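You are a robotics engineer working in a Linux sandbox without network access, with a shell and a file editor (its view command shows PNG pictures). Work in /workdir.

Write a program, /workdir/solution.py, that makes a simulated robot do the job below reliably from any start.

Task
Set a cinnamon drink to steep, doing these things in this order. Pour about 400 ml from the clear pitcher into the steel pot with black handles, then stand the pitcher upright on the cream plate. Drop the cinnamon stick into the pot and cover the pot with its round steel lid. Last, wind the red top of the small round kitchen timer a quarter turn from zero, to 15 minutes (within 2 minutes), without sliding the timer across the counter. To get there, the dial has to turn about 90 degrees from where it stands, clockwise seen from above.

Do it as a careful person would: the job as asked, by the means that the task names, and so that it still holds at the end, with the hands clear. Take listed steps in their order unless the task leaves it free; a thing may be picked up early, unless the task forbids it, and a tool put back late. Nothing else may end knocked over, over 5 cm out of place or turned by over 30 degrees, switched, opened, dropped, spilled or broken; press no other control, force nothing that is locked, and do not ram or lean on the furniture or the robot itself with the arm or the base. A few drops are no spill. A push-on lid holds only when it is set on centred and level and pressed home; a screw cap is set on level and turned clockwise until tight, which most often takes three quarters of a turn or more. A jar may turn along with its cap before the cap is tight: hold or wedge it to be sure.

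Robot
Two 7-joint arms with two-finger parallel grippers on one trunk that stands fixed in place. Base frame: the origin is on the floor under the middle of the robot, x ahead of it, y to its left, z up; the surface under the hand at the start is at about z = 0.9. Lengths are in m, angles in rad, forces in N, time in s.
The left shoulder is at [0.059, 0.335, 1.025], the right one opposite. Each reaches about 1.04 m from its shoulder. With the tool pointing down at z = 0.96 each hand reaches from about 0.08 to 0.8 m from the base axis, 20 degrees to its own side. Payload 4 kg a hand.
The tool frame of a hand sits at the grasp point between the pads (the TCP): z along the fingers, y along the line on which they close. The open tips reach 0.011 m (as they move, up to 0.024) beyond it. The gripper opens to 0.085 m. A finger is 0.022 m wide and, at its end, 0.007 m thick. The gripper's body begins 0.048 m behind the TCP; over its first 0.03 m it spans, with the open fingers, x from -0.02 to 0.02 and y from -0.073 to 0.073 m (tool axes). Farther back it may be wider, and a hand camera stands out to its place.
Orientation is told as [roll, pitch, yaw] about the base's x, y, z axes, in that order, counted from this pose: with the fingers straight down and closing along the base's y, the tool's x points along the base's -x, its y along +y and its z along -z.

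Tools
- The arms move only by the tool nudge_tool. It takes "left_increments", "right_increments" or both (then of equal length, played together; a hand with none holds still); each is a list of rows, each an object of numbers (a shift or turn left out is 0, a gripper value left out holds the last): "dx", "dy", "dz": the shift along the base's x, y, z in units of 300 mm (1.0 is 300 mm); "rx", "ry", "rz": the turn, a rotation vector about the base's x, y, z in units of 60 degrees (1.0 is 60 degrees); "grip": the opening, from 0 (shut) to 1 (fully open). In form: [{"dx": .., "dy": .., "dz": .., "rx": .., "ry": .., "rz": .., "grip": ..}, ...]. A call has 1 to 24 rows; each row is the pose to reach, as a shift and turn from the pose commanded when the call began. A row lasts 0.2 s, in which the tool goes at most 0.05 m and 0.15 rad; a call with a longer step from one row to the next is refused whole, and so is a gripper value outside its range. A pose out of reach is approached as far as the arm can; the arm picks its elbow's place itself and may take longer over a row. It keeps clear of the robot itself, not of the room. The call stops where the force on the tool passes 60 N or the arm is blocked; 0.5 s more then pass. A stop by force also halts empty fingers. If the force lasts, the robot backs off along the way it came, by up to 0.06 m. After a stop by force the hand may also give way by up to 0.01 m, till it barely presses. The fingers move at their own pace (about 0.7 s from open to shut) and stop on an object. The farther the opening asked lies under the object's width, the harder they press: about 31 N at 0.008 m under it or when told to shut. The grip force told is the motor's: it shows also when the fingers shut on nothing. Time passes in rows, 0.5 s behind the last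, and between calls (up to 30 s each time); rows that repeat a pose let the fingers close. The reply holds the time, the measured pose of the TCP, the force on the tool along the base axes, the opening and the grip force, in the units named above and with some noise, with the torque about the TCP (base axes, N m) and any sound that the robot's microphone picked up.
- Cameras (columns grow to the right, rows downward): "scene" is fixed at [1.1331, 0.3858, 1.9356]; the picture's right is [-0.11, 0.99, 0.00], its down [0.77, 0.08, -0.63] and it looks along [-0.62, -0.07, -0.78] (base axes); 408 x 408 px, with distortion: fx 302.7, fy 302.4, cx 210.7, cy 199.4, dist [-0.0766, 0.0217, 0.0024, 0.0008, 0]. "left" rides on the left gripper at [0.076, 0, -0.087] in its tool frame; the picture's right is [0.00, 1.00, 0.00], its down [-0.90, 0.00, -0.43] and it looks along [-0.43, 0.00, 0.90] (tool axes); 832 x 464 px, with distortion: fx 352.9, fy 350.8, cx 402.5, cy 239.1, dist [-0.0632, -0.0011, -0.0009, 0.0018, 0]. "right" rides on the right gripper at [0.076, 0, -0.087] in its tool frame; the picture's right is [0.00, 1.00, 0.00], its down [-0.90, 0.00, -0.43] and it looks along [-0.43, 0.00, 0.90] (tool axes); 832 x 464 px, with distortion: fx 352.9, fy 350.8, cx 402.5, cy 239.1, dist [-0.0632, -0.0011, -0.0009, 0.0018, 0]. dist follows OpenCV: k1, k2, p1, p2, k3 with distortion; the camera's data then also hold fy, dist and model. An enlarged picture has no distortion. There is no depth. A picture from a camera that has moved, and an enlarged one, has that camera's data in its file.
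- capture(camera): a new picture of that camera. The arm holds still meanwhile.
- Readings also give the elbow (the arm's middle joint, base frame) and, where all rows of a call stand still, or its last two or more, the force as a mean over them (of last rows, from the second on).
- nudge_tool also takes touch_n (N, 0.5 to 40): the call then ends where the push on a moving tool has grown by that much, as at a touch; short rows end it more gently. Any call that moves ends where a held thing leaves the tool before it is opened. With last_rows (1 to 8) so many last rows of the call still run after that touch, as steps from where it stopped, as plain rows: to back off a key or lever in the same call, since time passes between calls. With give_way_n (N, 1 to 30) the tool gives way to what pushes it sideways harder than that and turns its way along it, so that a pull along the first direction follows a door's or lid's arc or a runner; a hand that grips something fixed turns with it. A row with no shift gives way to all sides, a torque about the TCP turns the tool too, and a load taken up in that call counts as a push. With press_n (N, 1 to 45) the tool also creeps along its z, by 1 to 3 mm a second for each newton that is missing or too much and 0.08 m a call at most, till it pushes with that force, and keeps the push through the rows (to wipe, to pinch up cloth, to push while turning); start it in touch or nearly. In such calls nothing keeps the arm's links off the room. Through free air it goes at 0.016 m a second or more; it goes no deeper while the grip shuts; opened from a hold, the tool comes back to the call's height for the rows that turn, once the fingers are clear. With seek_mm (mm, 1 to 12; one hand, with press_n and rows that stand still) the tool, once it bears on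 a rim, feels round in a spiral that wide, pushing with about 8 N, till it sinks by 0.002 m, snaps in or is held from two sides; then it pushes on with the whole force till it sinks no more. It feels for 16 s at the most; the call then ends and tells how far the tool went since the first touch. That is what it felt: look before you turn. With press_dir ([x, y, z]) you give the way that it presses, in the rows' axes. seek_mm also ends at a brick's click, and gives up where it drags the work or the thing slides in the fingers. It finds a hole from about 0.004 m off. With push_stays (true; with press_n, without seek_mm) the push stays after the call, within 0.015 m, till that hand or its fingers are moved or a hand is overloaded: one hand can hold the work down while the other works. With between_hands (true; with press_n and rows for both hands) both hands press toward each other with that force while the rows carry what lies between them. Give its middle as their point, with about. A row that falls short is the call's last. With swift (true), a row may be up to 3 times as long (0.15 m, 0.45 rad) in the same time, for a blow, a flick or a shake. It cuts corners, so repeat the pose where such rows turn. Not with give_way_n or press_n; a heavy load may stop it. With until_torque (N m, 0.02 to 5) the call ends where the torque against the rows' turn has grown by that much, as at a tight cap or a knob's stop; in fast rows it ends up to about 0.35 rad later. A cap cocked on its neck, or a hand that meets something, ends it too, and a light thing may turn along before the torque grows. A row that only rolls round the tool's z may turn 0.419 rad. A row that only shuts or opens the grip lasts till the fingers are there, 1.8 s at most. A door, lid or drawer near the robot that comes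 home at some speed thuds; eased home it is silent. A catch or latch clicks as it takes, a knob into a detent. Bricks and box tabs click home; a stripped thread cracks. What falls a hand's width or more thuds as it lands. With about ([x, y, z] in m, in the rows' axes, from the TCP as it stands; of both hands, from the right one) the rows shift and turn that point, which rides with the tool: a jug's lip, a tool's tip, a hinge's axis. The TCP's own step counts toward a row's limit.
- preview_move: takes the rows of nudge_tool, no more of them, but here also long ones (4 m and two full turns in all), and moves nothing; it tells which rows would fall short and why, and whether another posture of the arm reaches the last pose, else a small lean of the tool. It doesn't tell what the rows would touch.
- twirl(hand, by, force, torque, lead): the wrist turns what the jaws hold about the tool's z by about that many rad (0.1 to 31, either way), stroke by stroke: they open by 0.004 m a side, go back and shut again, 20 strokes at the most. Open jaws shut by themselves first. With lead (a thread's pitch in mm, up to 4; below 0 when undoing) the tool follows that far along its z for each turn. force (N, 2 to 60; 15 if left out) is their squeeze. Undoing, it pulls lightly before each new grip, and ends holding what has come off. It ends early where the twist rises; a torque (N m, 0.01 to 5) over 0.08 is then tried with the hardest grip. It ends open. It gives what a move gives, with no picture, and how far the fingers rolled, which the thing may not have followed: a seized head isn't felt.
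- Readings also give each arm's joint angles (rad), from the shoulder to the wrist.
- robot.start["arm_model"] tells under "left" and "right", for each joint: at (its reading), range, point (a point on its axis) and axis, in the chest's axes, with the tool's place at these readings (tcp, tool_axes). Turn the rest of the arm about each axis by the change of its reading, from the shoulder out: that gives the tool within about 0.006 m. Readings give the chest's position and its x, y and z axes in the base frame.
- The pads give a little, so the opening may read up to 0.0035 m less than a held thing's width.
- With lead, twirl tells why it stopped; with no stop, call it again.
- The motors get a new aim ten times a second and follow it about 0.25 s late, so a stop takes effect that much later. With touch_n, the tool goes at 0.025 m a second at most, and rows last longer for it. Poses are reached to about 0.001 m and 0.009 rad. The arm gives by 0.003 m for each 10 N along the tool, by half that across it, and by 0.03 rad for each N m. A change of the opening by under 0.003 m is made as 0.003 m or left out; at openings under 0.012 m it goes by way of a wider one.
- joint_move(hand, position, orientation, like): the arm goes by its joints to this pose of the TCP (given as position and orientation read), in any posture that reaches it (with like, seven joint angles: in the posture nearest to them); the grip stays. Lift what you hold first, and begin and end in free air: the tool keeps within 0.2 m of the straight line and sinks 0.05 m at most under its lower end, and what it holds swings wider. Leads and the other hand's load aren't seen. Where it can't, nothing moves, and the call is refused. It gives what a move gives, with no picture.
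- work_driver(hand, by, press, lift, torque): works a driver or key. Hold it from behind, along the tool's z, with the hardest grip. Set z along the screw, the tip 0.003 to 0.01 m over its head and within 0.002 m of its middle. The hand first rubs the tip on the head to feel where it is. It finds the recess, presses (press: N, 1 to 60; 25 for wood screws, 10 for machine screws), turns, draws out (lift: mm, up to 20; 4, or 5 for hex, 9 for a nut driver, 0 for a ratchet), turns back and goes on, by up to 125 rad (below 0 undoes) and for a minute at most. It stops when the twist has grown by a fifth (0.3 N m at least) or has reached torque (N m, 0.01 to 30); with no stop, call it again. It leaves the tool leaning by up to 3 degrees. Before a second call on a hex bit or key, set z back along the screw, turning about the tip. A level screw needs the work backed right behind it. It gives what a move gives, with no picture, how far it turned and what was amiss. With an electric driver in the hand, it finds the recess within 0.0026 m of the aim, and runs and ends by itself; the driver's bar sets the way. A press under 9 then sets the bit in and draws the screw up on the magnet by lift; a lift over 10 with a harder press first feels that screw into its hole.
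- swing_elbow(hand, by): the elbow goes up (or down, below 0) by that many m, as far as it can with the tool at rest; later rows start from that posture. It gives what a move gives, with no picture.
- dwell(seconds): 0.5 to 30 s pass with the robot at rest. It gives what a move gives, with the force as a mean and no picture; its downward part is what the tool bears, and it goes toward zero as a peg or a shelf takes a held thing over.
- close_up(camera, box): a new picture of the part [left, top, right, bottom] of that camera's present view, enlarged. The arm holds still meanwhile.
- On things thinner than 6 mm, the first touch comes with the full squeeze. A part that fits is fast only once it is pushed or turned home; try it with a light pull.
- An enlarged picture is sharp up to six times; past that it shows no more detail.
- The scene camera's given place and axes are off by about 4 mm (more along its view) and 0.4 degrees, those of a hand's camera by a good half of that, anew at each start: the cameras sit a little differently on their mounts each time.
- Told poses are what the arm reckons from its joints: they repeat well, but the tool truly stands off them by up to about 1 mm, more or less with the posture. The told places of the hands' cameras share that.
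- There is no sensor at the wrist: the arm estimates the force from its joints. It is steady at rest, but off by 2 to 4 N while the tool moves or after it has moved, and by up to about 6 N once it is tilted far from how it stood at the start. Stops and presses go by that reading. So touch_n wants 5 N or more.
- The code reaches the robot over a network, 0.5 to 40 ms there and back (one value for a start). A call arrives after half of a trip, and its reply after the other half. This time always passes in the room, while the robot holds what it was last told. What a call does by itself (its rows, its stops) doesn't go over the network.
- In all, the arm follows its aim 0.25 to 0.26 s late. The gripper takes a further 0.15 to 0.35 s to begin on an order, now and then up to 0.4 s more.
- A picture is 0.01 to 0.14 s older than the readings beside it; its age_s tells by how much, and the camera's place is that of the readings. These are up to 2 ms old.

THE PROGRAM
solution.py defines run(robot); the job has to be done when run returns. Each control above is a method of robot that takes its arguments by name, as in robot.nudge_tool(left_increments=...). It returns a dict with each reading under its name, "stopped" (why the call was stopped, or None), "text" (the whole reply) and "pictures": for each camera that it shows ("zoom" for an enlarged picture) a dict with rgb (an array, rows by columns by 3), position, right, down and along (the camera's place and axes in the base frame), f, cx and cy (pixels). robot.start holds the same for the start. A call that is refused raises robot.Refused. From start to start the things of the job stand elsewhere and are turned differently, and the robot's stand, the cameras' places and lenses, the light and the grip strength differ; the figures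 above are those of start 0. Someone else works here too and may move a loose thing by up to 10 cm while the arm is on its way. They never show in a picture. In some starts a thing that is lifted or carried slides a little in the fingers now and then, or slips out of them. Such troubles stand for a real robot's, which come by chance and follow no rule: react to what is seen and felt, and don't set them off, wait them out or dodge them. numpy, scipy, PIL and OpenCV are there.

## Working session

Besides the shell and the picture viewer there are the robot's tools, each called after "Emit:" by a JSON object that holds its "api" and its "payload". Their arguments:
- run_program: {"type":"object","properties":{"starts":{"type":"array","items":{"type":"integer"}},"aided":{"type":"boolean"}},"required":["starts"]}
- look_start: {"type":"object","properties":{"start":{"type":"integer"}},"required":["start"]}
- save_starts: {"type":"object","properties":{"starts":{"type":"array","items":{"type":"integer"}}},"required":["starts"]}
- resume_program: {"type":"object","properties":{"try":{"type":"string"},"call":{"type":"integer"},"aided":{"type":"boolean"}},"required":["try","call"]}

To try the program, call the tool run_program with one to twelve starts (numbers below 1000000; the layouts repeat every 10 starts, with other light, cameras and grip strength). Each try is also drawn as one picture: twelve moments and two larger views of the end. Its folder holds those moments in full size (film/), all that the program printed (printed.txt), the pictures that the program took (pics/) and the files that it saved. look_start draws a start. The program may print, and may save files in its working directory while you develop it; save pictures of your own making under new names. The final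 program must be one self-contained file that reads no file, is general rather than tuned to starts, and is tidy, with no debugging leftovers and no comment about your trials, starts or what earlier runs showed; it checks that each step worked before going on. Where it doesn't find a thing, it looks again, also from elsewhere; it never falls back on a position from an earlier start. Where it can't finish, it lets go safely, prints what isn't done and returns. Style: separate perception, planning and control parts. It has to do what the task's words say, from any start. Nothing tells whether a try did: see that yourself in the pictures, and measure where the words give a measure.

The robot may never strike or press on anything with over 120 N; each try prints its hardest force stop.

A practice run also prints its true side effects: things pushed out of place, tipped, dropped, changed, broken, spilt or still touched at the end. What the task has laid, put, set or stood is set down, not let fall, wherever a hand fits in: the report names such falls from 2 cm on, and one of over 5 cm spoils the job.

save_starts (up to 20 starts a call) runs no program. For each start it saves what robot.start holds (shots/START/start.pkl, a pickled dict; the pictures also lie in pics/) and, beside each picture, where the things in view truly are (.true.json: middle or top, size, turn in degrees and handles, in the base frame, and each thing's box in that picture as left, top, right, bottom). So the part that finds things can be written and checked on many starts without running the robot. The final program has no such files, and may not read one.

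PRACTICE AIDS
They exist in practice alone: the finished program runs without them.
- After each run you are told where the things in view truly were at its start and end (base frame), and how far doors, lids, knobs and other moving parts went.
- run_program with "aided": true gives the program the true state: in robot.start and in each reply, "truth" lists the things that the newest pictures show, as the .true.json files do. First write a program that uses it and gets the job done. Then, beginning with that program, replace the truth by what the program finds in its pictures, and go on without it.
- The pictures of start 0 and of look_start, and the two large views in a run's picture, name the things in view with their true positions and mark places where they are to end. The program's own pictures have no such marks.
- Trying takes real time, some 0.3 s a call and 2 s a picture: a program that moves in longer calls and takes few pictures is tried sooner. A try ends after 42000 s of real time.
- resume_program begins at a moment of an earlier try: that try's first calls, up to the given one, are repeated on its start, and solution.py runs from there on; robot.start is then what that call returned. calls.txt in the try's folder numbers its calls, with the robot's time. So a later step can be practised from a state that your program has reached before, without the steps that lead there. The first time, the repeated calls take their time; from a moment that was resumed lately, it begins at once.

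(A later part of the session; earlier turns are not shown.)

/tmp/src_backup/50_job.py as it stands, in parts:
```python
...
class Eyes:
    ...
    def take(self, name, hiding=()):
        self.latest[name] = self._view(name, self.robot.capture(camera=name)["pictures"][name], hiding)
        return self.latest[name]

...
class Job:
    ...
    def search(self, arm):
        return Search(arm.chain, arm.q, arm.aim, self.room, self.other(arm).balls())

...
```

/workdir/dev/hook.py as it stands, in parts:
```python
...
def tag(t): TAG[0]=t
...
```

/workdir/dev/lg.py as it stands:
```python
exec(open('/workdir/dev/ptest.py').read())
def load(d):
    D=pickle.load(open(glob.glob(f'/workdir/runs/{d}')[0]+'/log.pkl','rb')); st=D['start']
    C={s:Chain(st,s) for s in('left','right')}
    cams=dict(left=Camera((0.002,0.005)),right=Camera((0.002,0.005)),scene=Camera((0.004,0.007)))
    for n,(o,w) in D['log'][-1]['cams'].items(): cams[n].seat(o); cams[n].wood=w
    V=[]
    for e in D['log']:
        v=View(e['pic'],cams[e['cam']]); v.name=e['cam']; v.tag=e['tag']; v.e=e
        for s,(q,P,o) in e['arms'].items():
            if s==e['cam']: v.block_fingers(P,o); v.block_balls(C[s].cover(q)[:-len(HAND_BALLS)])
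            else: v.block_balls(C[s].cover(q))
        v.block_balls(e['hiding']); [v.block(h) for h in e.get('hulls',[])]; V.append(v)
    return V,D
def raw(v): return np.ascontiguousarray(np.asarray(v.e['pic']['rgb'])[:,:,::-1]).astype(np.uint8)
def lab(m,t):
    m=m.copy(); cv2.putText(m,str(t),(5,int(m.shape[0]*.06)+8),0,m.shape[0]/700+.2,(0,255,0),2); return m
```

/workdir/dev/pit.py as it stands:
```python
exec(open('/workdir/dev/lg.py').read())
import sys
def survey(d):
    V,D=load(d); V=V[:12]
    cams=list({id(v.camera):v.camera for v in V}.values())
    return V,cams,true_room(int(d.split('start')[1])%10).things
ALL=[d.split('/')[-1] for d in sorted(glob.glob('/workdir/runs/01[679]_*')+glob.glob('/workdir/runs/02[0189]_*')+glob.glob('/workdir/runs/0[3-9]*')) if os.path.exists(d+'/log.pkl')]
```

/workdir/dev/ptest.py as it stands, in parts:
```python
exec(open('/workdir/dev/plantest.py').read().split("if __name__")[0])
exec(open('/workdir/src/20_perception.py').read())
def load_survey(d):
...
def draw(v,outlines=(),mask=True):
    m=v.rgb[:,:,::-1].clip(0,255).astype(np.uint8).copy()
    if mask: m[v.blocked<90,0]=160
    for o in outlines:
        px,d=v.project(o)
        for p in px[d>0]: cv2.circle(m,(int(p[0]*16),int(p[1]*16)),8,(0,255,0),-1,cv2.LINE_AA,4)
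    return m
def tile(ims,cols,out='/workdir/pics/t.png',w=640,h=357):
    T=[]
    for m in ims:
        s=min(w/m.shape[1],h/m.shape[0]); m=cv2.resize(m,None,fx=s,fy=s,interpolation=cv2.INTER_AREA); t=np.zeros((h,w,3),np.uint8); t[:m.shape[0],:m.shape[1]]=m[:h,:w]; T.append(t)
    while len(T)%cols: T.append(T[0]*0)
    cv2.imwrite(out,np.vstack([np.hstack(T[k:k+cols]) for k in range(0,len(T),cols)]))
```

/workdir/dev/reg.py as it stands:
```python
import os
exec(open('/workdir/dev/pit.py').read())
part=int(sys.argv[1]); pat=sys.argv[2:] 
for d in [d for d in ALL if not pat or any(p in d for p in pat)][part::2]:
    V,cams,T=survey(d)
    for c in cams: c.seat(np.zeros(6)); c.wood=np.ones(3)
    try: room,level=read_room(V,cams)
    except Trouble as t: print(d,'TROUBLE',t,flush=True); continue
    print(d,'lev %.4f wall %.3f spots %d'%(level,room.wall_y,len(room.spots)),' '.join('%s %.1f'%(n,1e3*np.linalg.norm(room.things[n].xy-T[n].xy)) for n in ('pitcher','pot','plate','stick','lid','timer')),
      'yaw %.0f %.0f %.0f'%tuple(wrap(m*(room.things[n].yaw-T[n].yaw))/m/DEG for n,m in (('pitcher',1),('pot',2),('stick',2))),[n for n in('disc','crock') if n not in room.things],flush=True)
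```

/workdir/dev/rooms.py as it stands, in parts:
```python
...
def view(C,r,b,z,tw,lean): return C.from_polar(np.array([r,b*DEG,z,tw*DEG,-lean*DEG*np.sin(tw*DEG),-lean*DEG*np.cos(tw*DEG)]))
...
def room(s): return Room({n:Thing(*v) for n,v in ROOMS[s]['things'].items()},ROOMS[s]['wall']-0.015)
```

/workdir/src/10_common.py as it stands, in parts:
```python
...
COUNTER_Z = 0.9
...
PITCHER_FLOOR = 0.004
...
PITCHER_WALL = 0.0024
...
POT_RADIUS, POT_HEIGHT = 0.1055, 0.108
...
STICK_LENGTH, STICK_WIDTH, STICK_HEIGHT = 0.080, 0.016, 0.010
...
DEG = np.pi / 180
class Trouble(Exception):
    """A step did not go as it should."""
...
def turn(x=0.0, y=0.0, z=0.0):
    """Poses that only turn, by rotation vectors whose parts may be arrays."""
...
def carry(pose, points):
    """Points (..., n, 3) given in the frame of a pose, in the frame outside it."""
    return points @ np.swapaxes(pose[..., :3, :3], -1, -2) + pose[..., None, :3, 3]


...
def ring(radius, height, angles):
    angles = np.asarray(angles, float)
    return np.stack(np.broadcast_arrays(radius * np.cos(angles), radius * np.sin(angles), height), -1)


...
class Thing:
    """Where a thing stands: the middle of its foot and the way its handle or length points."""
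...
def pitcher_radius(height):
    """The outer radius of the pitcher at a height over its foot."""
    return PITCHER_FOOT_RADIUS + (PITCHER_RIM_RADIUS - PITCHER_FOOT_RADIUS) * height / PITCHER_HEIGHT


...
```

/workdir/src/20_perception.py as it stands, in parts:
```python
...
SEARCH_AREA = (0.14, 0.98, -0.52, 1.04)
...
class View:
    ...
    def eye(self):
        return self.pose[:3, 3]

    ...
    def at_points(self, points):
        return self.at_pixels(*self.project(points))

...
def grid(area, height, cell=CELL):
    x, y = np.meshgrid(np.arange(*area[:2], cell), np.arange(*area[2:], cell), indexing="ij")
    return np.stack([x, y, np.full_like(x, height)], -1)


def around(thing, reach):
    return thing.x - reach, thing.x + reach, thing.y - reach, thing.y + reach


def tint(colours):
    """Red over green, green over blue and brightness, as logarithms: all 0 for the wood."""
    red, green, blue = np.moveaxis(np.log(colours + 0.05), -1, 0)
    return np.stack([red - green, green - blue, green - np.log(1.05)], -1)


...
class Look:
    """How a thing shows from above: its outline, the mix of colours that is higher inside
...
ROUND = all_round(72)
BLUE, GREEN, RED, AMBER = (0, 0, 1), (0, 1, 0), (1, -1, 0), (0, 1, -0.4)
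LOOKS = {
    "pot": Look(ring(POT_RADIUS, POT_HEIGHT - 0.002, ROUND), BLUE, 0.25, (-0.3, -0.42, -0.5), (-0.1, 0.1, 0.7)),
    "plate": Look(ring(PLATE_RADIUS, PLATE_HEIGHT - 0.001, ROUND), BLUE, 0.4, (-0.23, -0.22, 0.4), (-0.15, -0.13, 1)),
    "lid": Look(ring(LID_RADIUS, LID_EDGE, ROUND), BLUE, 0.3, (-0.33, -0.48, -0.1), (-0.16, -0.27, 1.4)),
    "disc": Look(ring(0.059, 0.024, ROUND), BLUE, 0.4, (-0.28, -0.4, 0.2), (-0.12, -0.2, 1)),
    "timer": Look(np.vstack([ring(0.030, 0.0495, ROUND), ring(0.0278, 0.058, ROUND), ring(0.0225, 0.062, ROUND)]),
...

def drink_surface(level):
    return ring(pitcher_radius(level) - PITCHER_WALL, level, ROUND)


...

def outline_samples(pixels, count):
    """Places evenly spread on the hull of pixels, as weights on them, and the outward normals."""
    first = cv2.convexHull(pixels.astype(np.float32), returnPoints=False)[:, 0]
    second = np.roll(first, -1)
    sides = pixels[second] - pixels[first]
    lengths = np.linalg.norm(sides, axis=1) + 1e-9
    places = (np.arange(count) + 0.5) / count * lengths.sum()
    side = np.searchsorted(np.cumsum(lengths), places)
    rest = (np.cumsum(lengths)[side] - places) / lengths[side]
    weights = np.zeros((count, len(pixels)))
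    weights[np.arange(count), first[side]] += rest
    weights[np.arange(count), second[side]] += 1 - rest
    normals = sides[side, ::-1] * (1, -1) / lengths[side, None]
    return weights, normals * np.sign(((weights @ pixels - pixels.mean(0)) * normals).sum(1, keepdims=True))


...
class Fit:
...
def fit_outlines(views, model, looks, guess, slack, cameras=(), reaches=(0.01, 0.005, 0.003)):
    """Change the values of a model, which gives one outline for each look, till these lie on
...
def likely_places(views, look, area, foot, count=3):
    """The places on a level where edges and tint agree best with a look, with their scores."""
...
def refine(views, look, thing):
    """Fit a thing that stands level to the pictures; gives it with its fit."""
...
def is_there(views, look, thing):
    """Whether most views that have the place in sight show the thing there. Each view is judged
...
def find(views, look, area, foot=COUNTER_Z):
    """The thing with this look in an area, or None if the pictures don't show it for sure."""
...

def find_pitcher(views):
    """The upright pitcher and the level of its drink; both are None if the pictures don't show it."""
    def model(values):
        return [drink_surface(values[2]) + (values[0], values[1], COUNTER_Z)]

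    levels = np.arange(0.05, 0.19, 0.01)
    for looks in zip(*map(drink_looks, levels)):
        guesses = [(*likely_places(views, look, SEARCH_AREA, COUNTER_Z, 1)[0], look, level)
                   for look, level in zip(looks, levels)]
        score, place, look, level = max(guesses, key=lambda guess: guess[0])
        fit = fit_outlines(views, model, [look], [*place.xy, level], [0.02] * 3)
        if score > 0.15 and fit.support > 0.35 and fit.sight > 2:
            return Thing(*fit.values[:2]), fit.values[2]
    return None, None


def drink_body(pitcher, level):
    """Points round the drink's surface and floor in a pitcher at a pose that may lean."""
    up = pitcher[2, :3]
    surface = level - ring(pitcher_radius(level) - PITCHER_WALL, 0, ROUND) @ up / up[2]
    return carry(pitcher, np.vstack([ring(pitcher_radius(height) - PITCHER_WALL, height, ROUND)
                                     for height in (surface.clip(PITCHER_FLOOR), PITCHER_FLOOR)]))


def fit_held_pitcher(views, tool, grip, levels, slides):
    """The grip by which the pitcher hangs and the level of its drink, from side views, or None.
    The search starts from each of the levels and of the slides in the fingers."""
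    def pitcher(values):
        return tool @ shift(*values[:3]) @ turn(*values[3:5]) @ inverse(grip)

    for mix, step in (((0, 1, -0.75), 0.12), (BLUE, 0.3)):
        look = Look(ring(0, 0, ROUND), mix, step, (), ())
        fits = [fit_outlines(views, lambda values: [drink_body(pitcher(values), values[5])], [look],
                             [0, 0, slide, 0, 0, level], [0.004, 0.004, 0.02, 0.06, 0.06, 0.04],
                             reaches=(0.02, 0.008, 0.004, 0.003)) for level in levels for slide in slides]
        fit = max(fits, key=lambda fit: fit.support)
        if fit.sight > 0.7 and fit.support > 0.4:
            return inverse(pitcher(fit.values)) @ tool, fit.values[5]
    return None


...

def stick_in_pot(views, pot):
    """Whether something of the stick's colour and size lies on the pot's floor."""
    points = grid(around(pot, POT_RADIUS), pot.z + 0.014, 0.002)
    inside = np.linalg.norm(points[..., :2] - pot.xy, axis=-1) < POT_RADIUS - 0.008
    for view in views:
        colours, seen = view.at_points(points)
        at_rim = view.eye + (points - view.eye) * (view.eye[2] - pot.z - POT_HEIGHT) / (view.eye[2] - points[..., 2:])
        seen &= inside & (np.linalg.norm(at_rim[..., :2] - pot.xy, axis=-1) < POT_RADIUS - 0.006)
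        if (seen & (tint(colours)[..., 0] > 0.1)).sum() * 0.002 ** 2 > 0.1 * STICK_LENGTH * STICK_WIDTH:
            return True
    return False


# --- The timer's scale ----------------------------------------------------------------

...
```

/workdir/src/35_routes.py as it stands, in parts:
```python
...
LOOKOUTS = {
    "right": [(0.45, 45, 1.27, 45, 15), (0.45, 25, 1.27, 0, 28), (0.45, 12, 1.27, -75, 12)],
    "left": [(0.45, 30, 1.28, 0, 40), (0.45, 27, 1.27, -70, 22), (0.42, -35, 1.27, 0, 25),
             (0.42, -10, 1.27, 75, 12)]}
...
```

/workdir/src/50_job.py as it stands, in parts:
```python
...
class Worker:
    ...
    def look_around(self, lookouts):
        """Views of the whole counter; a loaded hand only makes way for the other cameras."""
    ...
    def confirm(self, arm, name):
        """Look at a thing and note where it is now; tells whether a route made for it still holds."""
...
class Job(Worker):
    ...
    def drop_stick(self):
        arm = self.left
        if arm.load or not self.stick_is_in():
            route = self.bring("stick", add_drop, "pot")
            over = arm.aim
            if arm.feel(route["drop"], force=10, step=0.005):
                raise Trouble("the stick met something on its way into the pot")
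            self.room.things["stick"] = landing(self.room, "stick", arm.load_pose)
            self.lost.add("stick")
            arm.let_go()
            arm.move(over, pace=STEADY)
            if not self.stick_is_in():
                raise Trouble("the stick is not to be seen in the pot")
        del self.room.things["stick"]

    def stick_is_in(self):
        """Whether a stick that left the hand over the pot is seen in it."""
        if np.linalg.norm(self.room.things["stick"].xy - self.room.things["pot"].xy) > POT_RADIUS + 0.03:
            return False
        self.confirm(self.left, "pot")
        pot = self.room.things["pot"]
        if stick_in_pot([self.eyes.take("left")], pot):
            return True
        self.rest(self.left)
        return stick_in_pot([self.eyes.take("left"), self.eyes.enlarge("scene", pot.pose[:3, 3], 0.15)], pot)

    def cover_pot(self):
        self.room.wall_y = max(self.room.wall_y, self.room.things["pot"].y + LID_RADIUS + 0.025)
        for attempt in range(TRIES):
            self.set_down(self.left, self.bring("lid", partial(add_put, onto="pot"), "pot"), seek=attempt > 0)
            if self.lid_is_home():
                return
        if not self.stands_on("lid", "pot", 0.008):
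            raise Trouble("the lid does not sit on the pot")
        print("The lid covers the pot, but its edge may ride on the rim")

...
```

View /workdir/pics/t.png

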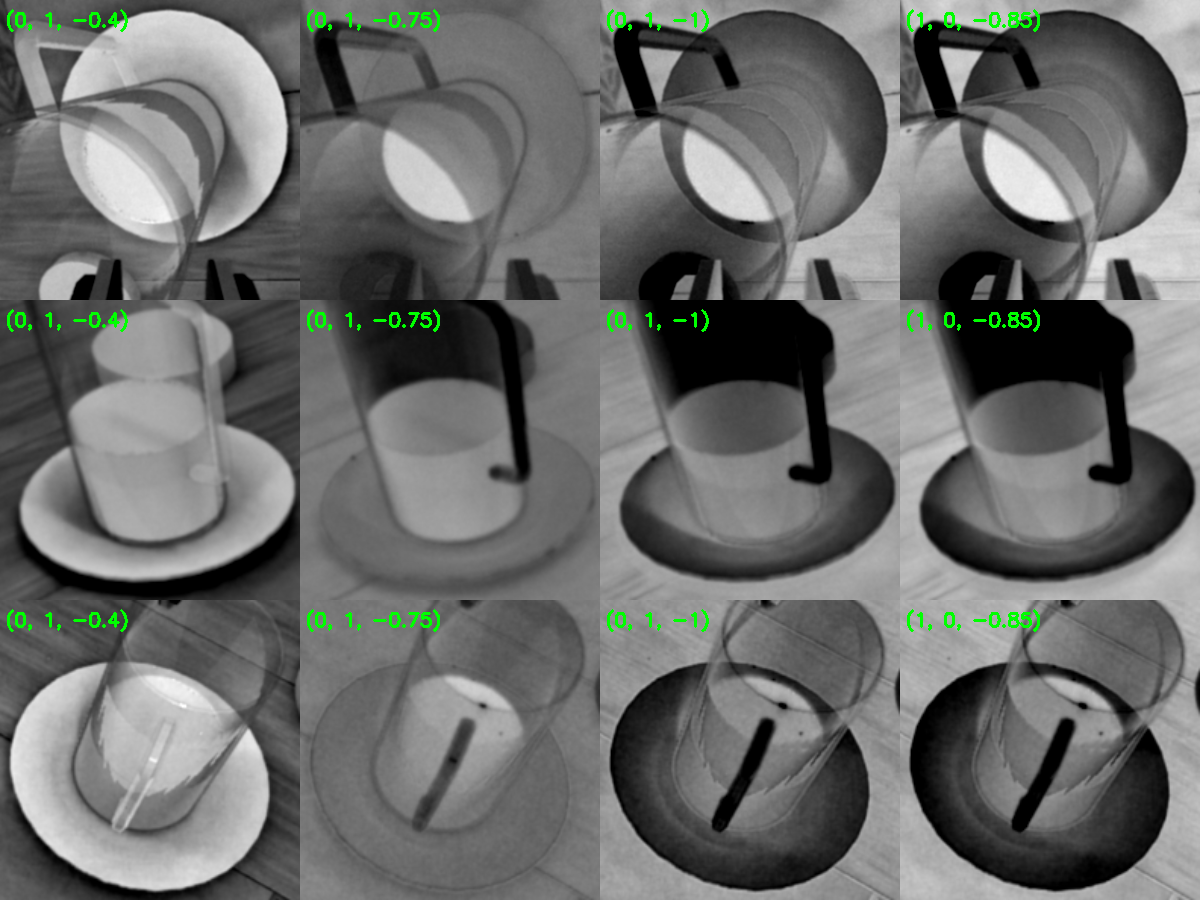

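```bash
cd /workdir; python3 - <<'E'
p='src/20_perception.py'; s=open(p).read()
s=s.replace('''BLUE, GREEN, RED, AMBER = (0, 0, 1), (0, 1, 0), (1, -1, 0), (0, 1, -0.4)''','''BLUE, GREEN, RED, AMBER, DEEP_AMBER = (0, 0, 1), (0, 1, 0), (1, -1, 0), (0, 1, -0.4), (0, 1, -0.75)''')
a=s.index('def drink_surface(level):'); b=s.index('def outline_samples(')
s=s[:a]+'''def drink_body(pitcher, level):
    """Points round the drink's surface, then round its floor, in a pitcher at a pose that may lean."""
    up = pitcher[2, :3]
    surface = level - ring(pitcher_radius(level) - PITCHER_WALL, 0, ROUND) @ up / up[2]
    return carry(pitcher, np.vstack([ring(pitcher_radius(height) - PITCHER_WALL, height, ROUND)
                                     for height in (surface.clip(PITCHER_FLOOR), PITCHER_FLOOR)]))


def drink_looks(level):
    """The drink in the upright pitcher: its surface, which shows amber or cream-white, and its
    whole body, which stands out better against the plate."""
    body = drink_body(np.eye(4), level)
    amber, white = ((-0.16, -0.06, 0.35), (-0.03, 0.25, 0.85)), ((-0.3, -0.38, 0.45), (-0.17, -0.2, 1))
    return [Look(body[:len(ROUND)], AMBER, 0.12, *amber), Look(body[:len(ROUND)], GREEN, 0.25, *white),
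            Look(body, DEEP_AMBER, 0.12, *amber)]


'''+s[b:]
a=s.index('def find_pitcher(views):'); b=s.index('def fit_held_pitcher(')
s=s[:a]+'''def find_pitcher(views):
    """The upright pitcher and the level of its drink; both are None if the pictures don't show it."""
    def model(kind, values):
        return [drink_looks(values[2])[kind].outline + (values[0], values[1], COUNTER_Z)]

    levels = np.arange(0.05, 0.19, 0.01)
    for kind, looks in enumerate(zip(*map(drink_looks, levels))):
        guesses = [(*likely_places(views, look, SEARCH_AREA, COUNTER_Z, 1)[0], look, level)
                   for look, level in zip(looks, levels)]
        score, place, look, level = max(guesses, key=lambda guess: guess[0])
        fit = fit_outlines(views, partial(model, kind), [look], [*place.xy, level], [0.02] * 3)
        if score > 0.15 and fit.support > 0.35 and fit.sight > 2:
            return Thing(*fit.values[:2]), fit.values[2]
    return None, None


'''+s[b:]
s=s.replace("for mix, step in (((0, 1, -0.75), 0.12), (BLUE, 0.3)):","for mix, step in ((DEEP_AMBER, 0.12), (BLUE, 0.3)):")
open(p,'w').write(s)
E
cat > /tmp/a.py <<'E'
import os
exec(open('/workdir/dev/pit.py').read())
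rng=np.random.default_rng(0)
for d in [d for d in ALL if d[:3] in('019','021','028','029') and d not in('029_start48','029_start49')]:
    V,D=load(d); k=0
    while k<len(V)-4:
        if V[k].tag.startswith('confirm') and V[k].tag.endswith('pitcher') and V[k+4].name=='scene' and V[k+4].tag==V[k].tag:
            vs=[V[k],V[k+2],V[k+4]]; tp=V[k+4].e['truth'].get('plastic pitcher'); k+=5
            if not tp: continue
            xy=np.array(tp['centre'][:2])+(turn(z=tp['yaw']*DEG)@[.0195,-.002,0,0])[:2]; z=0.904 if tp['centre'][2]>1.003 else .9; L=vs[0].e['level']
            out=[]; 
            for look in drink_looks(L):
                t,f=refine(vs,look,Thing(*xy+.002,z)); worst=0; fp=0
                for _ in range(8):
                    o=rng.uniform(.015,.09)*ring(1,0,rng.uniform(0,7))[:2]; t2,f2=refine(vs,look,Thing(*xy+o,z))
                    if np.linalg.norm(t2.xy-xy)>.008: worst=max(worst,f2.support); fp+=is_there(vs,look,t2)
                out.append('%d %.2f %3.1fmm (false %.2f %d)'%(is_there(vs,look,t),f.support,1e3*np.linalg.norm(t.xy-xy),worst,fp))
            print(d,z,' | '.join(out),flush=True)
        else: k+=1
E
time python3 /tmp/a.py
```

```text
019_start1 0.9 1 0.63 2.1mm (false 0.17 0) | 1 0.66 2.1mm (false 0.09 0) | 0 0.47 2.6mm (false 0.16 0)
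019_start1 0.904 1 0.50 2.2mm (false 0.12 0) | 1 0.54 2.1mm (false 0.12 0) | 0 0.41 2.5mm (false 0.08 0)
019_start10 0.9 1 0.43 0.6mm (false 0.12 0) | 1 0.48 0.7mm (false 0.08 0) | 0 0.34 0.3mm (false 0.10 0)
019_start10 0.9 1 0.39 0.7mm (false 0.10 0) | 1 0.43 0.7mm (false 0.07 0) | 0 0.29 0.7mm (false 0.06 0)
019_start10 0.9 1 0.37 1.0mm (false 0.12 0) | 1 0.39 1.2mm (false 0.10 0) | 0 0.33 0.6mm (false 0.06 0)
019_start10 0.9 1 0.45 0.9mm (false 0.09 0) | 1 0.45 1.0mm (false 0.08 0) | 0 0.30 0.4mm (false 0.07 0)
019_start10 0.9 1 0.38 0.7mm (false 0.09 0) | 1 0.41 0.7mm (false 0.11 0) | 0 0.37 0.7mm (false 0.08 0)
019_start10 0.9 1 0.36 1.6mm (false 0.15 0) | 1 0.43 2.6mm (false 0.10 1) | 0 0.29 1.0mm (false 0.09 0)
019_start10 0.9 1 0.47 1.0mm (false 0.07 0) | 1 0.47 1.0mm (false 0.07 0) | 0 0.41 0.7mm (false 0.09 0)
019_start10 0.9 1 0.33 1.1mm (false 0.08 0) | 1 0.32 1.2mm (false 0.09 0) | 0 0.30 0.7mm (false 0.12 0)
019_start10 0.9 1 0.42 0.3mm (false 0.08 0) | 1 0.40 0.3mm (false 0.09 0) | 0 0.33 0.6mm (false 0.05 0)
019_start10 0.9 1 0.25 1.0mm (false 0.12 0) | 1 0.30 0.7mm (false 0.07 0) | 1 0.35 1.1mm (false 0.15 0)
019_start10 0.9 1 0.25 0.8mm (false 0.08 0) | 1 0.30 0.6mm (false 0.10 0) | 0 0.33 1.0mm (false 0.10 0)
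019_start10 0.9 1 0.38 1.2mm (false 0.09 0) | 1 0.41 1.3mm (false 0.08 0) | 1 0.35 0.7mm (false 0.17 0)
019_start10 0.9 1 0.30 0.5mm (false 0.05 0) | 1 0.34 0.4mm (false 0.09 0) | 0 0.33 0.8mm (false 0.05 0)
019_start10 0.9 1 0.34 0.8mm (false 0.09 0) | 1 0.43 0.4mm (false 0.09 0) | 0 0.31 0.2mm (false 0.09 0)
019_start10 0.9 1 0.36 1.1mm (false 0.08 0) | 1 0.39 1.4mm (false 0.14 0) | 1 0.38 0.7mm (false 0.07 0)
019_start10 0.9 1 0.35 1.7mm (false 0.07 0) | 1 0.40 1.6mm (false 0.09 0) | 1 0.28 0.5mm (false 0.11 0)
019_start17 0.9 1 0.58 3.0mm (false 0.14 0) | 1 0.63 3.0mm (false 0.08 0) | 0 0.48 2.6mm (false 0.07 0)
019_start17 0.904 1 0.56 3.2mm (false 0.15 0) | 1 0.53 3.1mm (false 0.11 0) | 0 0.47 1.6mm (false 0.08 0)
019_start2 0.9 1 0.53 2.2mm (false 0.11 0) | 1 0.46 2.5mm (false 0.09 0) | 1 0.42 2.0mm (false 0.08 0)
019_start2 0.904 1 0.38 1.8mm (false 0.09 0) | 1 0.38 1.8mm (false 0.10 0) | 0 0.35 0.7mm (false 0.08 0)
019_start2 0.904 1 0.25 3.1mm (false 0.11 0) | 1 0.37 4.3mm (false 0.07 0) | 1 0.39 0.6mm (false 0.09 0)
019_start2 0.904 1 0.40 4.5mm (false 0.11 0) | 1 0.34 4.3mm (false 0.12 0) | 1 0.34 1.0mm (false 0.04 0)
019_start2 0.904 1 0.28 3.6mm (false 0.07 0) | 1 0.37 4.3mm (false 0.09 0) | 1 0.34 0.9mm (false 0.11 0)
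019_start4 0.9 1 0.62 2.7mm (false 0.11 0) | 1 0.64 2.7mm (false 0.12 0) | 1 0.45 2.5mm (false 0.09 0)
019_start4 0.904 1 0.62 1.3mm (false 0.15 0) | 1 0.63 1.4mm (false 0.12 0) | 1 0.51 2.2mm (false 0.13 0)
019_start5 0.9 1 0.63 3.6mm (false 0.17 1) | 1 0.64 3.7mm (false 0.11 0) | 1 0.40 3.3mm (false 0.10 0)
019_start5 0.904 1 0.29 3.0mm (false 0.09 0) | 1 0.28 3.1mm (false 0.10 0) | 0 0.33 1.3mm (false 0.06 0)
019_start5 0.904 1 0.33 4.7mm (false 0.09 0) | 1 0.34 4.6mm (false 0.17 0) | 0 0.31 1.4mm (false 0.08 0)
019_start5 0.904 1 0.27 4.7mm (false 0.07 0) | 1 0.34 4.7mm (false 0.21 0) | 0 0.32 1.6mm (false 0.08 0)
019_start5 0.904 1 0.33 4.6mm (false 0.15 0) | 1 0.31 5.4mm (false 0.06 0) | 0 0.39 1.5mm (false 0.07 0)
019_start6 0.9 1 0.55 1.8mm (false 0.11 0) | 1 0.62 1.9mm (false 0.07 0) | 1 0.55 1.6mm (false 0.13 0)
019_start6 0.904 1 0.67 4.1mm (false 0.09 0) | 1 0.65 4.2mm (false 0.09 0) | 1 0.59 3.2mm (false 0.13 1)
019_start8 0.9 1 0.67 3.5mm (false 0.10 0) | 1 0.62 3.5mm (false 0.13 0) | 0 0.44 3.2mm (false 0.11 0)
019_start8 0.904 1 0.55 4.2mm (false 0.12 0) | 0 0.55 4.6mm (false 0.13 0) | 1 0.51 3.7mm (false 0.04 0)
019_start9 0.9 1 0.68 2.6mm (false 0.08 0) | 1 0.69 2.7mm (false 0.08 0) | 0 0.37 1.5mm (false 0.14 0)
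019_start9 0.904 1 0.60 0.8mm (false 0.12 0) | 1 0.62 0.8mm (false 0.12 0) | 0 0.43 1.5mm (false 0.12 0)
021_start20 0.9 1 0.55 2.9mm (false 0.11 0) | 1 0.58 3.1mm (false 0.12 0) | 0 0.39 1.4mm (false 0.09 0)
021_start20 0.904 1 0.47 3.0mm (false 0.08 0) | 1 0.48 2.7mm (false 0.10 0) | 1 0.44 0.8mm (false 0.08 0)
021_start22 0.9 1 0.65 2.2mm (false 0.14 0) | 1 0.65 2.2mm (false 0.09 0) | 0 0.50 2.2mm (false 0.10 0)
021_start22 0.904 1 0.58 1.2mm (false 0.10 0) | 1 0.51 1.0mm (false 0.13 0) | 1 0.60 1.6mm (false 0.14 0)
021_start24 0.9 1 0.56 1.7mm (false 0.11 0) | 1 0.55 1.7mm (false 0.14 0) | 0 0.44 1.0mm (false 0.08 0)
021_start24 0.904 1 0.62 0.4mm (false 0.12 0) | 1 0.62 0.3mm (false 0.14 0) | 1 0.45 1.0mm (false 0.07 1)
021_start25 0.9 1 0.71 2.6mm (false 0.12 0) | 1 0.67 2.6mm (false 0.11 0) | 0 0.42 2.1mm (false 0.04 0)
021_start25 0.904 0 0.32 1.7mm (false 0.19 0) | 0 0.35 1.6mm (false 0.09 0) | 1 0.35 3.1mm (false 0.07 0)
021_start27 0.9 1 0.63 2.5mm (false 0.12 0) | 1 0.66 2.5mm (false 0.15 0) | 1 0.45 1.9mm (false 0.07 0)
021_start27 0.904 1 0.54 2.8mm (false 0.08 0) | 1 0.49 2.7mm (false 0.11 0) | 0 0.43 0.0mm (false 0.08 0)
021_start28 0.9 1 0.61 2.4mm (false 0.07 0) | 1 0.63 2.4mm (false 0.11 0) | 1 0.41 2.6mm (false 0.09 0)
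021_start28 0.9 1 0.59 1.6mm (false 0.11 0) | 1 0.57 1.5mm (false 0.14 0) | 0 0.46 2.3mm (false 0.09 0)
021_start28 0.9 1 0.62 1.3mm (false 0.17 0) | 1 0.62 1.3mm (false 0.12 0) | 0 0.42 1.9mm (false 0.05 0)
021_start28 0.904 1 0.46 7.5mm (false 0.10 0) | 1 0.52 7.5mm (false 0.10 0) | 1 0.49 4.8mm (false 0.09 0)
021_start29 0.9 1 0.64 2.1mm (false 0.09 0) | 1 0.70 2.2mm (false 0.12 0) | 0 0.43 2.6mm (false 0.08 0)
021_start29 0.904 1 0.58 0.8mm (false 0.10 0) | 1 0.54 0.9mm (false 0.13 0) | 1 0.53 0.9mm (false 0.16 0)
028_start20 0.9 1 0.57 2.1mm (false 0.09 0) | 1 0.54 2.2mm (false 0.06 0) | 1 0.45 1.7mm (false 0.09 0)
028_start20 0.904 1 0.66 0.5mm (false 0.10 0) | 1 0.70 0.7mm (false 0.11 0) | 0 0.44 1.1mm (false 0.08 0)
028_start21 0.9 1 0.51 2.4mm (false 0.11 0) | 1 0.56 2.9mm (false 0.16 0) | 0 0.14 2.1mm (false 0.07 0)
028_start21 0.9 1 0.65 1.8mm (false 0.13 1) | 1 0.67 2.0mm (false 0.12 0) | 0 0.01 2.2mm (false 0.05 0)
028_start21 0.9 1 0.65 1.4mm (false 0.12 0) | 1 0.69 1.5mm (false 0.14 0) | 0 0.03 2.0mm (false 0.06 0)
028_start21 0.904 1 0.45 5.6mm (false 0.13 0) | 1 0.50 5.5mm (false 0.16 0) | 0 0.04 2.3mm (false 0.05 0)
028_start24 0.9 1 0.55 1.7mm (false 0.10 0) | 1 0.56 1.8mm (false 0.09 0) | 0 0.38 1.2mm (false 0.08 0)
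028_start24 0.9 0 0.31 4.0mm (false 0.15 0) | 0 0.31 3.9mm (false 0.09 0) | 0 0.07 3.6mm (false 0.05 0)
028_start24 0.9 1 0.56 1.9mm (false 0.14 1) | 1 0.55 1.9mm (false 0.14 0) | 0 0.38 1.5mm (false 0.08 0)
028_start24 0.904 1 0.68 2.4mm (false 0.13 0) | 1 0.72 2.3mm (false 0.11 0) | 1 0.42 1.2mm (false 0.10 0)
028_start25 0.9 1 0.70 2.4mm (false 0.11 0) | 1 0.73 2.5mm (false 0.15 0) | 1 0.53 1.9mm (false 0.11 0)
028_start25 0.904 0 0.25 3.0mm (false 0.22 0) | 0 0.22 2.0mm (false 0.26 0) | 0 0.08 0.7mm (false 0.07 0)
029_start45 0.9 1 0.64 3.7mm (false 0.11 0) | 1 0.63 3.6mm (false 0.13 0) | 0 0.48 3.4mm (false 0.06 0)
029_start45 0.904 0 0.28 4.1mm (false 0.14 0) | 0 0.24 3.9mm (false 0.17 0) | 1 0.39 0.5mm (false 0.06 0)
real	2m10.440s
user	2m7.895s
sys	0m2.567s
```

```bash
cd /workdir; python3 - <<'E'
p='src/50_job.py'; s=open(p).read()
a=s.index('    def stick_is_in(self):'); b=s.index('    def cover_pot(self):')
s=s[:a]+'''    def stick_is_in(self):
        """Whether a stick that left the hand over the pot is in it. The drink may hide it there,
        so it also counts if the stick lies nowhere else."""
        def off(stick):
            return np.linalg.norm(stick.xy - self.room.things["pot"].xy)

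        if off(self.room.things["stick"]) > POT_RADIUS + 0.03:
            return False
        self.confirm(self.left, "pot")
        if stick_in_pot(self.eyes.take("left"), self.room.things["pot"]):
            return True
        stick = find(self.look_around(LOOKOUTS), LOOKS["stick"], SEARCH_AREA)
        return stick is None or off(stick) < POT_RADIUS

'''+s[b:]
s=s.replace('raise Trouble("the stick is not to be seen in the pot")','raise Trouble("the stick has missed the pot")')
open(p,'w').write(s)
p='src/20_perception.py'; s=open(p).read()
a=s.index('def stick_in_pot('); b=s.index("# --- The timer's scale")
s=s[:a]+'''def stick_in_pot(view, pot):
    """Whether something of the stick's colour and size lies in the pot."""
    points = grid(around(pot, POT_RADIUS), pot.z + 0.018, 0.002)
    colours, seen = view.at_points(points)
    at_rim = view.eye + (points - view.eye) * (view.eye[2] - pot.z - POT_HEIGHT) / (view.eye[2] - points[..., 2:])
    for places in (points, at_rim):
        seen &= np.linalg.norm(places[..., :2] - pot.xy, axis=-1) < POT_RADIUS - 0.008
    return (seen & (tint(colours)[..., 0] > 0.1)).sum() * 0.002 ** 2 > 0.1 * STICK_LENGTH * STICK_WIDTH


'''+s[b:]
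open(p,'w').write(s)
E
cat > /tmp/a.py <<'E'
exec(open('/workdir/dev/lg.py').read())
V,D=load('029_start45')
R=D['real']; import collections
c=collections.OrderedDict(); last=0
for k,clock,t,tag in R:
    if clock: last=clock
    b=int(last//20)*20; c.setdefault(b,[0,0]); c[b][k in('capture','close_up')]+=t
print({b:[round(x) for x in v] for b,v in c.items()}, sum(r[2] for r in R)/60)
for k in (59,64,65):
    v=V[k]; pot=Thing(*v.e['room']['pot'])
    points = grid(around(pot, POT_RADIUS), pot.z + 0.018, 0.002); colours, seen = v.at_points(points)
    at_rim = v.eye + (points - v.eye) * (v.eye[2] - pot.z - POT_HEIGHT) / (v.eye[2] - points[..., 2:])
    for places in (points, at_rim): seen &= np.linalg.norm(places[..., :2] - pot.xy, axis=-1) < POT_RADIUS - 0.008
    t=tint(colours)[...,0][seen]; print(k,stick_in_pot(v,pot),[(th,round((t>th).sum()*4e-6/.00128,2)) for th in(-.15,-.1,-.05,0,.05,.1)],np.median(t))
E
python3 /tmp/a.py; ls -la --time-style=full-iso runs/029_start45/film.png runs/029_start48/film.png runs/029_start49/film.png
```

```text
{0: [25, 0], 20: [25, 3], 40: [31, 5], 60: [27, 4], 80: [549, 28], 100: [784, 39], 120: [727, 15], 140: [748, 13], 160: [921, 14], 180: [711, 20], 200: [830, 2], 220: [895, 21], 240: [410, 14], 260: [1205, 12], 280: [876, 31], 300: [902, 13], 320: [826, 10]} 178.85666666666665
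59 False [(-0.15, np.float64(5.56)), (-0.1, np.float64(1.03)), (-0.05, np.float64(0.15)), (0, np.float64(0.0)), (0.05, np.float64(0.0)), (0.1, np.float64(0.0))] -0.20828804422769337
64 True [(-0.15, np.float64(8.12)), (-0.1, np.float64(1.63)), (-0.05, np.float64(0.67)), (0, np.float64(0.3)), (0.05, np.float64(0.17)), (0.1, np.float64(0.11))] -0.19290990775398395
65 True [(-0.15, np.float64(8.19)), (-0.1, np.float64(2.01)), (-0.05, np.float64(0.81)), (0, np.float64(0.39)), (0.05, np.float64(0.24)), (0.1, np.float64(0.14))] -0.1898412064869472
-rw-r--r-- 1 agent agent 1298017 1970-01-01 00:00:00.000000000 +0000 runs/029_start45/film.png
-rw-r--r-- 1 agent agent 1160057 1970-01-01 00:00:00.000000000 +0000 runs/029_start48/film.png
-rw-r--r-- 1 agent agent 1260351 1970-01-01 00:00:00.000000000 +0000 runs/029_start49/film.png
```

```bash
cd /workdir
cat > dev/potfit.py <<'E'
import os
exec(open('/workdir/dev/pit.py').read())
C=[]
for d in [d for d in ALL if d[:3] in('019','020','021','028','029') and d not in('029_start48','029_start49')]:
    V,D=load(d)
    for k,v in enumerate(V[:-1]):
        if v.tag=='confirm left pot' and V[k+1].tag.startswith('stick_is_in') and v.name=='left':
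            C.append((d,V[:12],v,np.array(v.e['truth']['steel pot']['centre'][:2]),Thing(*v.e['room']['pot']))); break
pickle.dump([(d,[ (u.e['pic'],u.camera,u.blocked.astype(np.float16)) for u in [v]+S],t,p.xy,p.yaw) for d,S,v,t,p in C],open('/tmp/pots.pkl','wb'))
ims=[]
for d,S,v,t,p in C:
    def fit(vs,free):
        f=fit_outlines(vs,lambda x:[ring(x[2],POT_HEIGHT-.002+.9,ROUND)+(x[0],x[1],0)],[LOOKS['pot']],[*p.xy,POT_RADIUS],[.02,.02,free]); return f
    a,b=fit([v],1e-6),fit([v],.02); c=fit(S,.02)
    print(d,'survey',((p.xy-t)*1e3).round(1),'close',((a.values[:2]-t)*1e3).round(1),'free r',((b.values[:2]-t)*1e3).round(1),'r %.4f sup %.2f sight %.2f'%(b.values[2],b.support,b.sight),'survey free',((c.values[:2]-t)*1e3).round(1),'%.4f'%c.values[2])
    ims.append(lab(draw(v,[ring(POT_RADIUS,1.006,ROUND)+(*t,0)],mask=False),d))
tile(ims[:4],2,w=832,h=464)
E
python3 dev/potfit.py
```

```text
019_start1 survey [-2.2 -0.9] close [-1.4 -0.9] free r [-1.4 -0.9] r 0.1055 sup 0.79 sight 0.53 survey free [-2.2 -0.9] 0.1054
019_start17 survey [-1.5 -1. ] close [-2.  -0.1] free r [-1.3 -0.5] r 0.1060 sup 0.84 sight 0.50 survey free [-1.5 -0.9] 0.1055
019_start4 survey [-0.3 -1.1] close [ 0.1 -1.3] free r [ 1.8 -0. ] r 0.1036 sup 0.74 sight 0.66 survey free [-0.2 -0.9] 0.1059
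019_start6 survey [ 0.2 -0.6] close [0.  0.3] free r [0.4 0.9] r 0.1060 sup 0.94 sight 0.48 survey free [ 0.3 -0.8] 0.1058
019_start8 survey [-0.7  1.8] close [-0.4  0.3] free r [0.2 0.8] r 0.1049 sup 0.79 sight 0.59 survey free [-0.3  1.6] 0.1063
019_start9 survey [-1.1 -2.7] close [-3.  -2.5] free r [-2.5 -2.4] r 0.1049 sup 0.76 sight 0.64 survey free [-1.1 -2.6] 0.1057
021_start20 survey [-0.  -1.2] close [-0.  -1.8] free r [ 1.6 -0.5] r 0.1036 sup 0.71 sight 0.64 survey free [-0.  -1.2] 0.1058
021_start22 survey [-0.7  0.1] close [1.2 1.3] free r [0.5 3.1] r 0.1062 sup 0.77 sight 0.69 survey free [-0.8  0.2] 0.1056
021_start24 survey [-1.6  0.2] close [-0.3 -1. ] free r [ 1.  -0.3] r 0.1042 sup 0.79 sight 0.61 survey free [-1.6  0.3] 0.1057
021_start25 survey [-1.4 -1.7] close [-2.8 -2.4] free r [-2.8 -2.3] r 0.1055 sup 0.69 sight 0.66 survey free [-1.4 -1.6] 0.1056
021_start27 survey [-0.7 -0.4] close [-1.5 -0.7] free r [-0.8 -0.2] r 0.1052 sup 0.78 sight 0.50 survey free [-0.8 -0.3] 0.1056
021_start28 survey [-2.1 -0.6] close [-0.5 -0.9] free r [-0.6 -1. ] r 0.1057 sup 0.82 sight 0.59 survey free [-1.8 -0.7] 0.1060
021_start29 survey [-0.7 -0.4] close [-3.8 -1.2] free r [-3.8 -1.1] r 0.1055 sup 0.83 sight 0.64 survey free [-0.5 -0.3] 0.1058
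028_start20 survey [-0.2 -1.4] close [ 0.1 -1.6] free r [ 1.7 -0.3] r 0.1038 sup 0.88 sight 0.64 survey free [-0.1 -1.4] 0.1057
028_start21 survey [-1.3 -2.9] close [-1.2 -1.6] free r [-1.7 -0.8] r 0.1046 sup 0.79 sight 0.52 survey free [-1.4 -2.8] 0.1051
028_start24 survey [-1.5  0.5] close [-0.1 -0. ] free r [0.8 0.7] r 0.1045 sup 0.76 sight 0.66 survey free [-1.5  0.7] 0.1060
029_start45 survey [-0.3 -1.6] close [-0.7 -1.3] free r [ 0.1 -0.5] r 0.1045 sup 0.73 sight 0.64 survey free [-0.2 -1.6] 0.1057
```

View /workdir/pics/t.png

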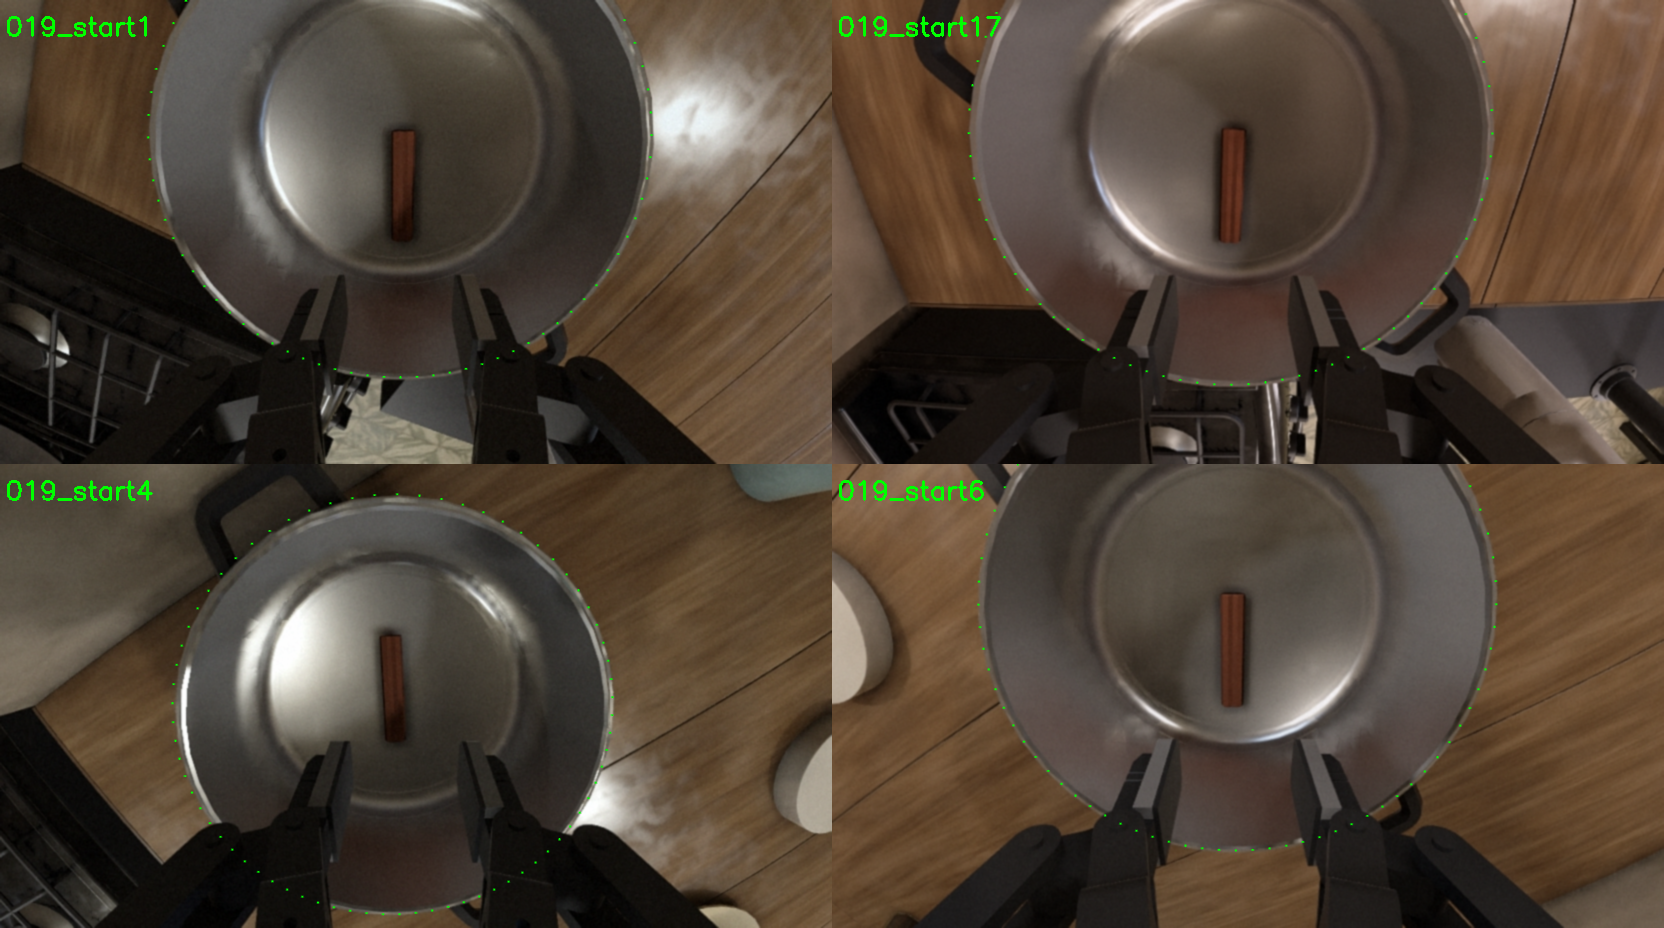

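```bash
cd /workdir; python3 - <<'E'
import glob,re
for f in sorted(glob.glob('runs/02[0189]_*/log.txt')):
    L=open(f).read().split('\n'); z=None; seek=False
    for l in L:
        m=re.search(r'feel  touched True z-end ([\d.]+).*op 0.027',l)
        if m: z=float(m[1]); seek=False
        if ' seek ' in l or ' rub' in l: seek=True
        if 'lid_is_home' in l:
            m=re.search(r'true \(\[[\d.]+, [\d.]+, ([\d.]+)\]',l); print(f[5:16],z,'seek' if seek else '',m and m[1],l.split()[3] if len(l.split())>3 else '')
E
grep -h "seek\|RES" runs/022_start25/log.txt | cut -c1-250 | head -12
```

```text
021_start20 0.017  1.026 False
021_start20 0.0164  1.026 False
021_start20 0.013  1.023 True
021_start22 0.0245  1.026 False
021_start22 0.0168  1.025 False
021_start22 0.0149  1.023 True
021_start24 0.0177  1.026 False
021_start24 0.0278  1.026 False
021_start24 0.0229  1.026 False
021_start24 0.017  1.025 False
021_start25 0.018  1.025 False
021_start25 0.0131  1.023 True
021_start27 0.0192  1.026 False
021_start27 0.0167  1.026 False
021_start27 0.0167  1.026 False
021_start27 0.0167  1.025 False
021_start28 0.0172  1.026 False
021_start28 0.0139  1.023 True
021_start29 0.0183  1.026 False
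021_start29 0.0169  1.025 False
021_start29 0.0159  1.025 False
021_start29 0.0162  1.025 False
028_start20 0.0133  1.023 True
028_start21 0.0198  1.025 False
028_start21 0.0148 seek 1.023 True
028_start24 0.0198  1.023 True
029_start45 0.0182  1.026 False
029_start45 0.0154 seek 1.023 True
RES 0.003 t 17.2 off [ 1. -2.] (0, [1.003, 1.042]) potmoved 5.7
RES 0.005 t 17.1 off [0. 2.] (0, [1.003, 1.042]) potmoved 3.2
RES 0.002 t 17.2 off [0. 2.] (0, [1.003, 1.042]) potmoved 5.8
RES 0.004 t 17.2 off [-1.  0.] (0, [1.003, 1.042]) potmoved 5.1
RES 0.007 t 17.2 off [-1.  1.] (0, [1.003, 1.042]) potmoved 7.6
RES 0.0 t 17.2 off [ 0. -2.] (0, [1.003, 1.042]) potmoved 4.2
```

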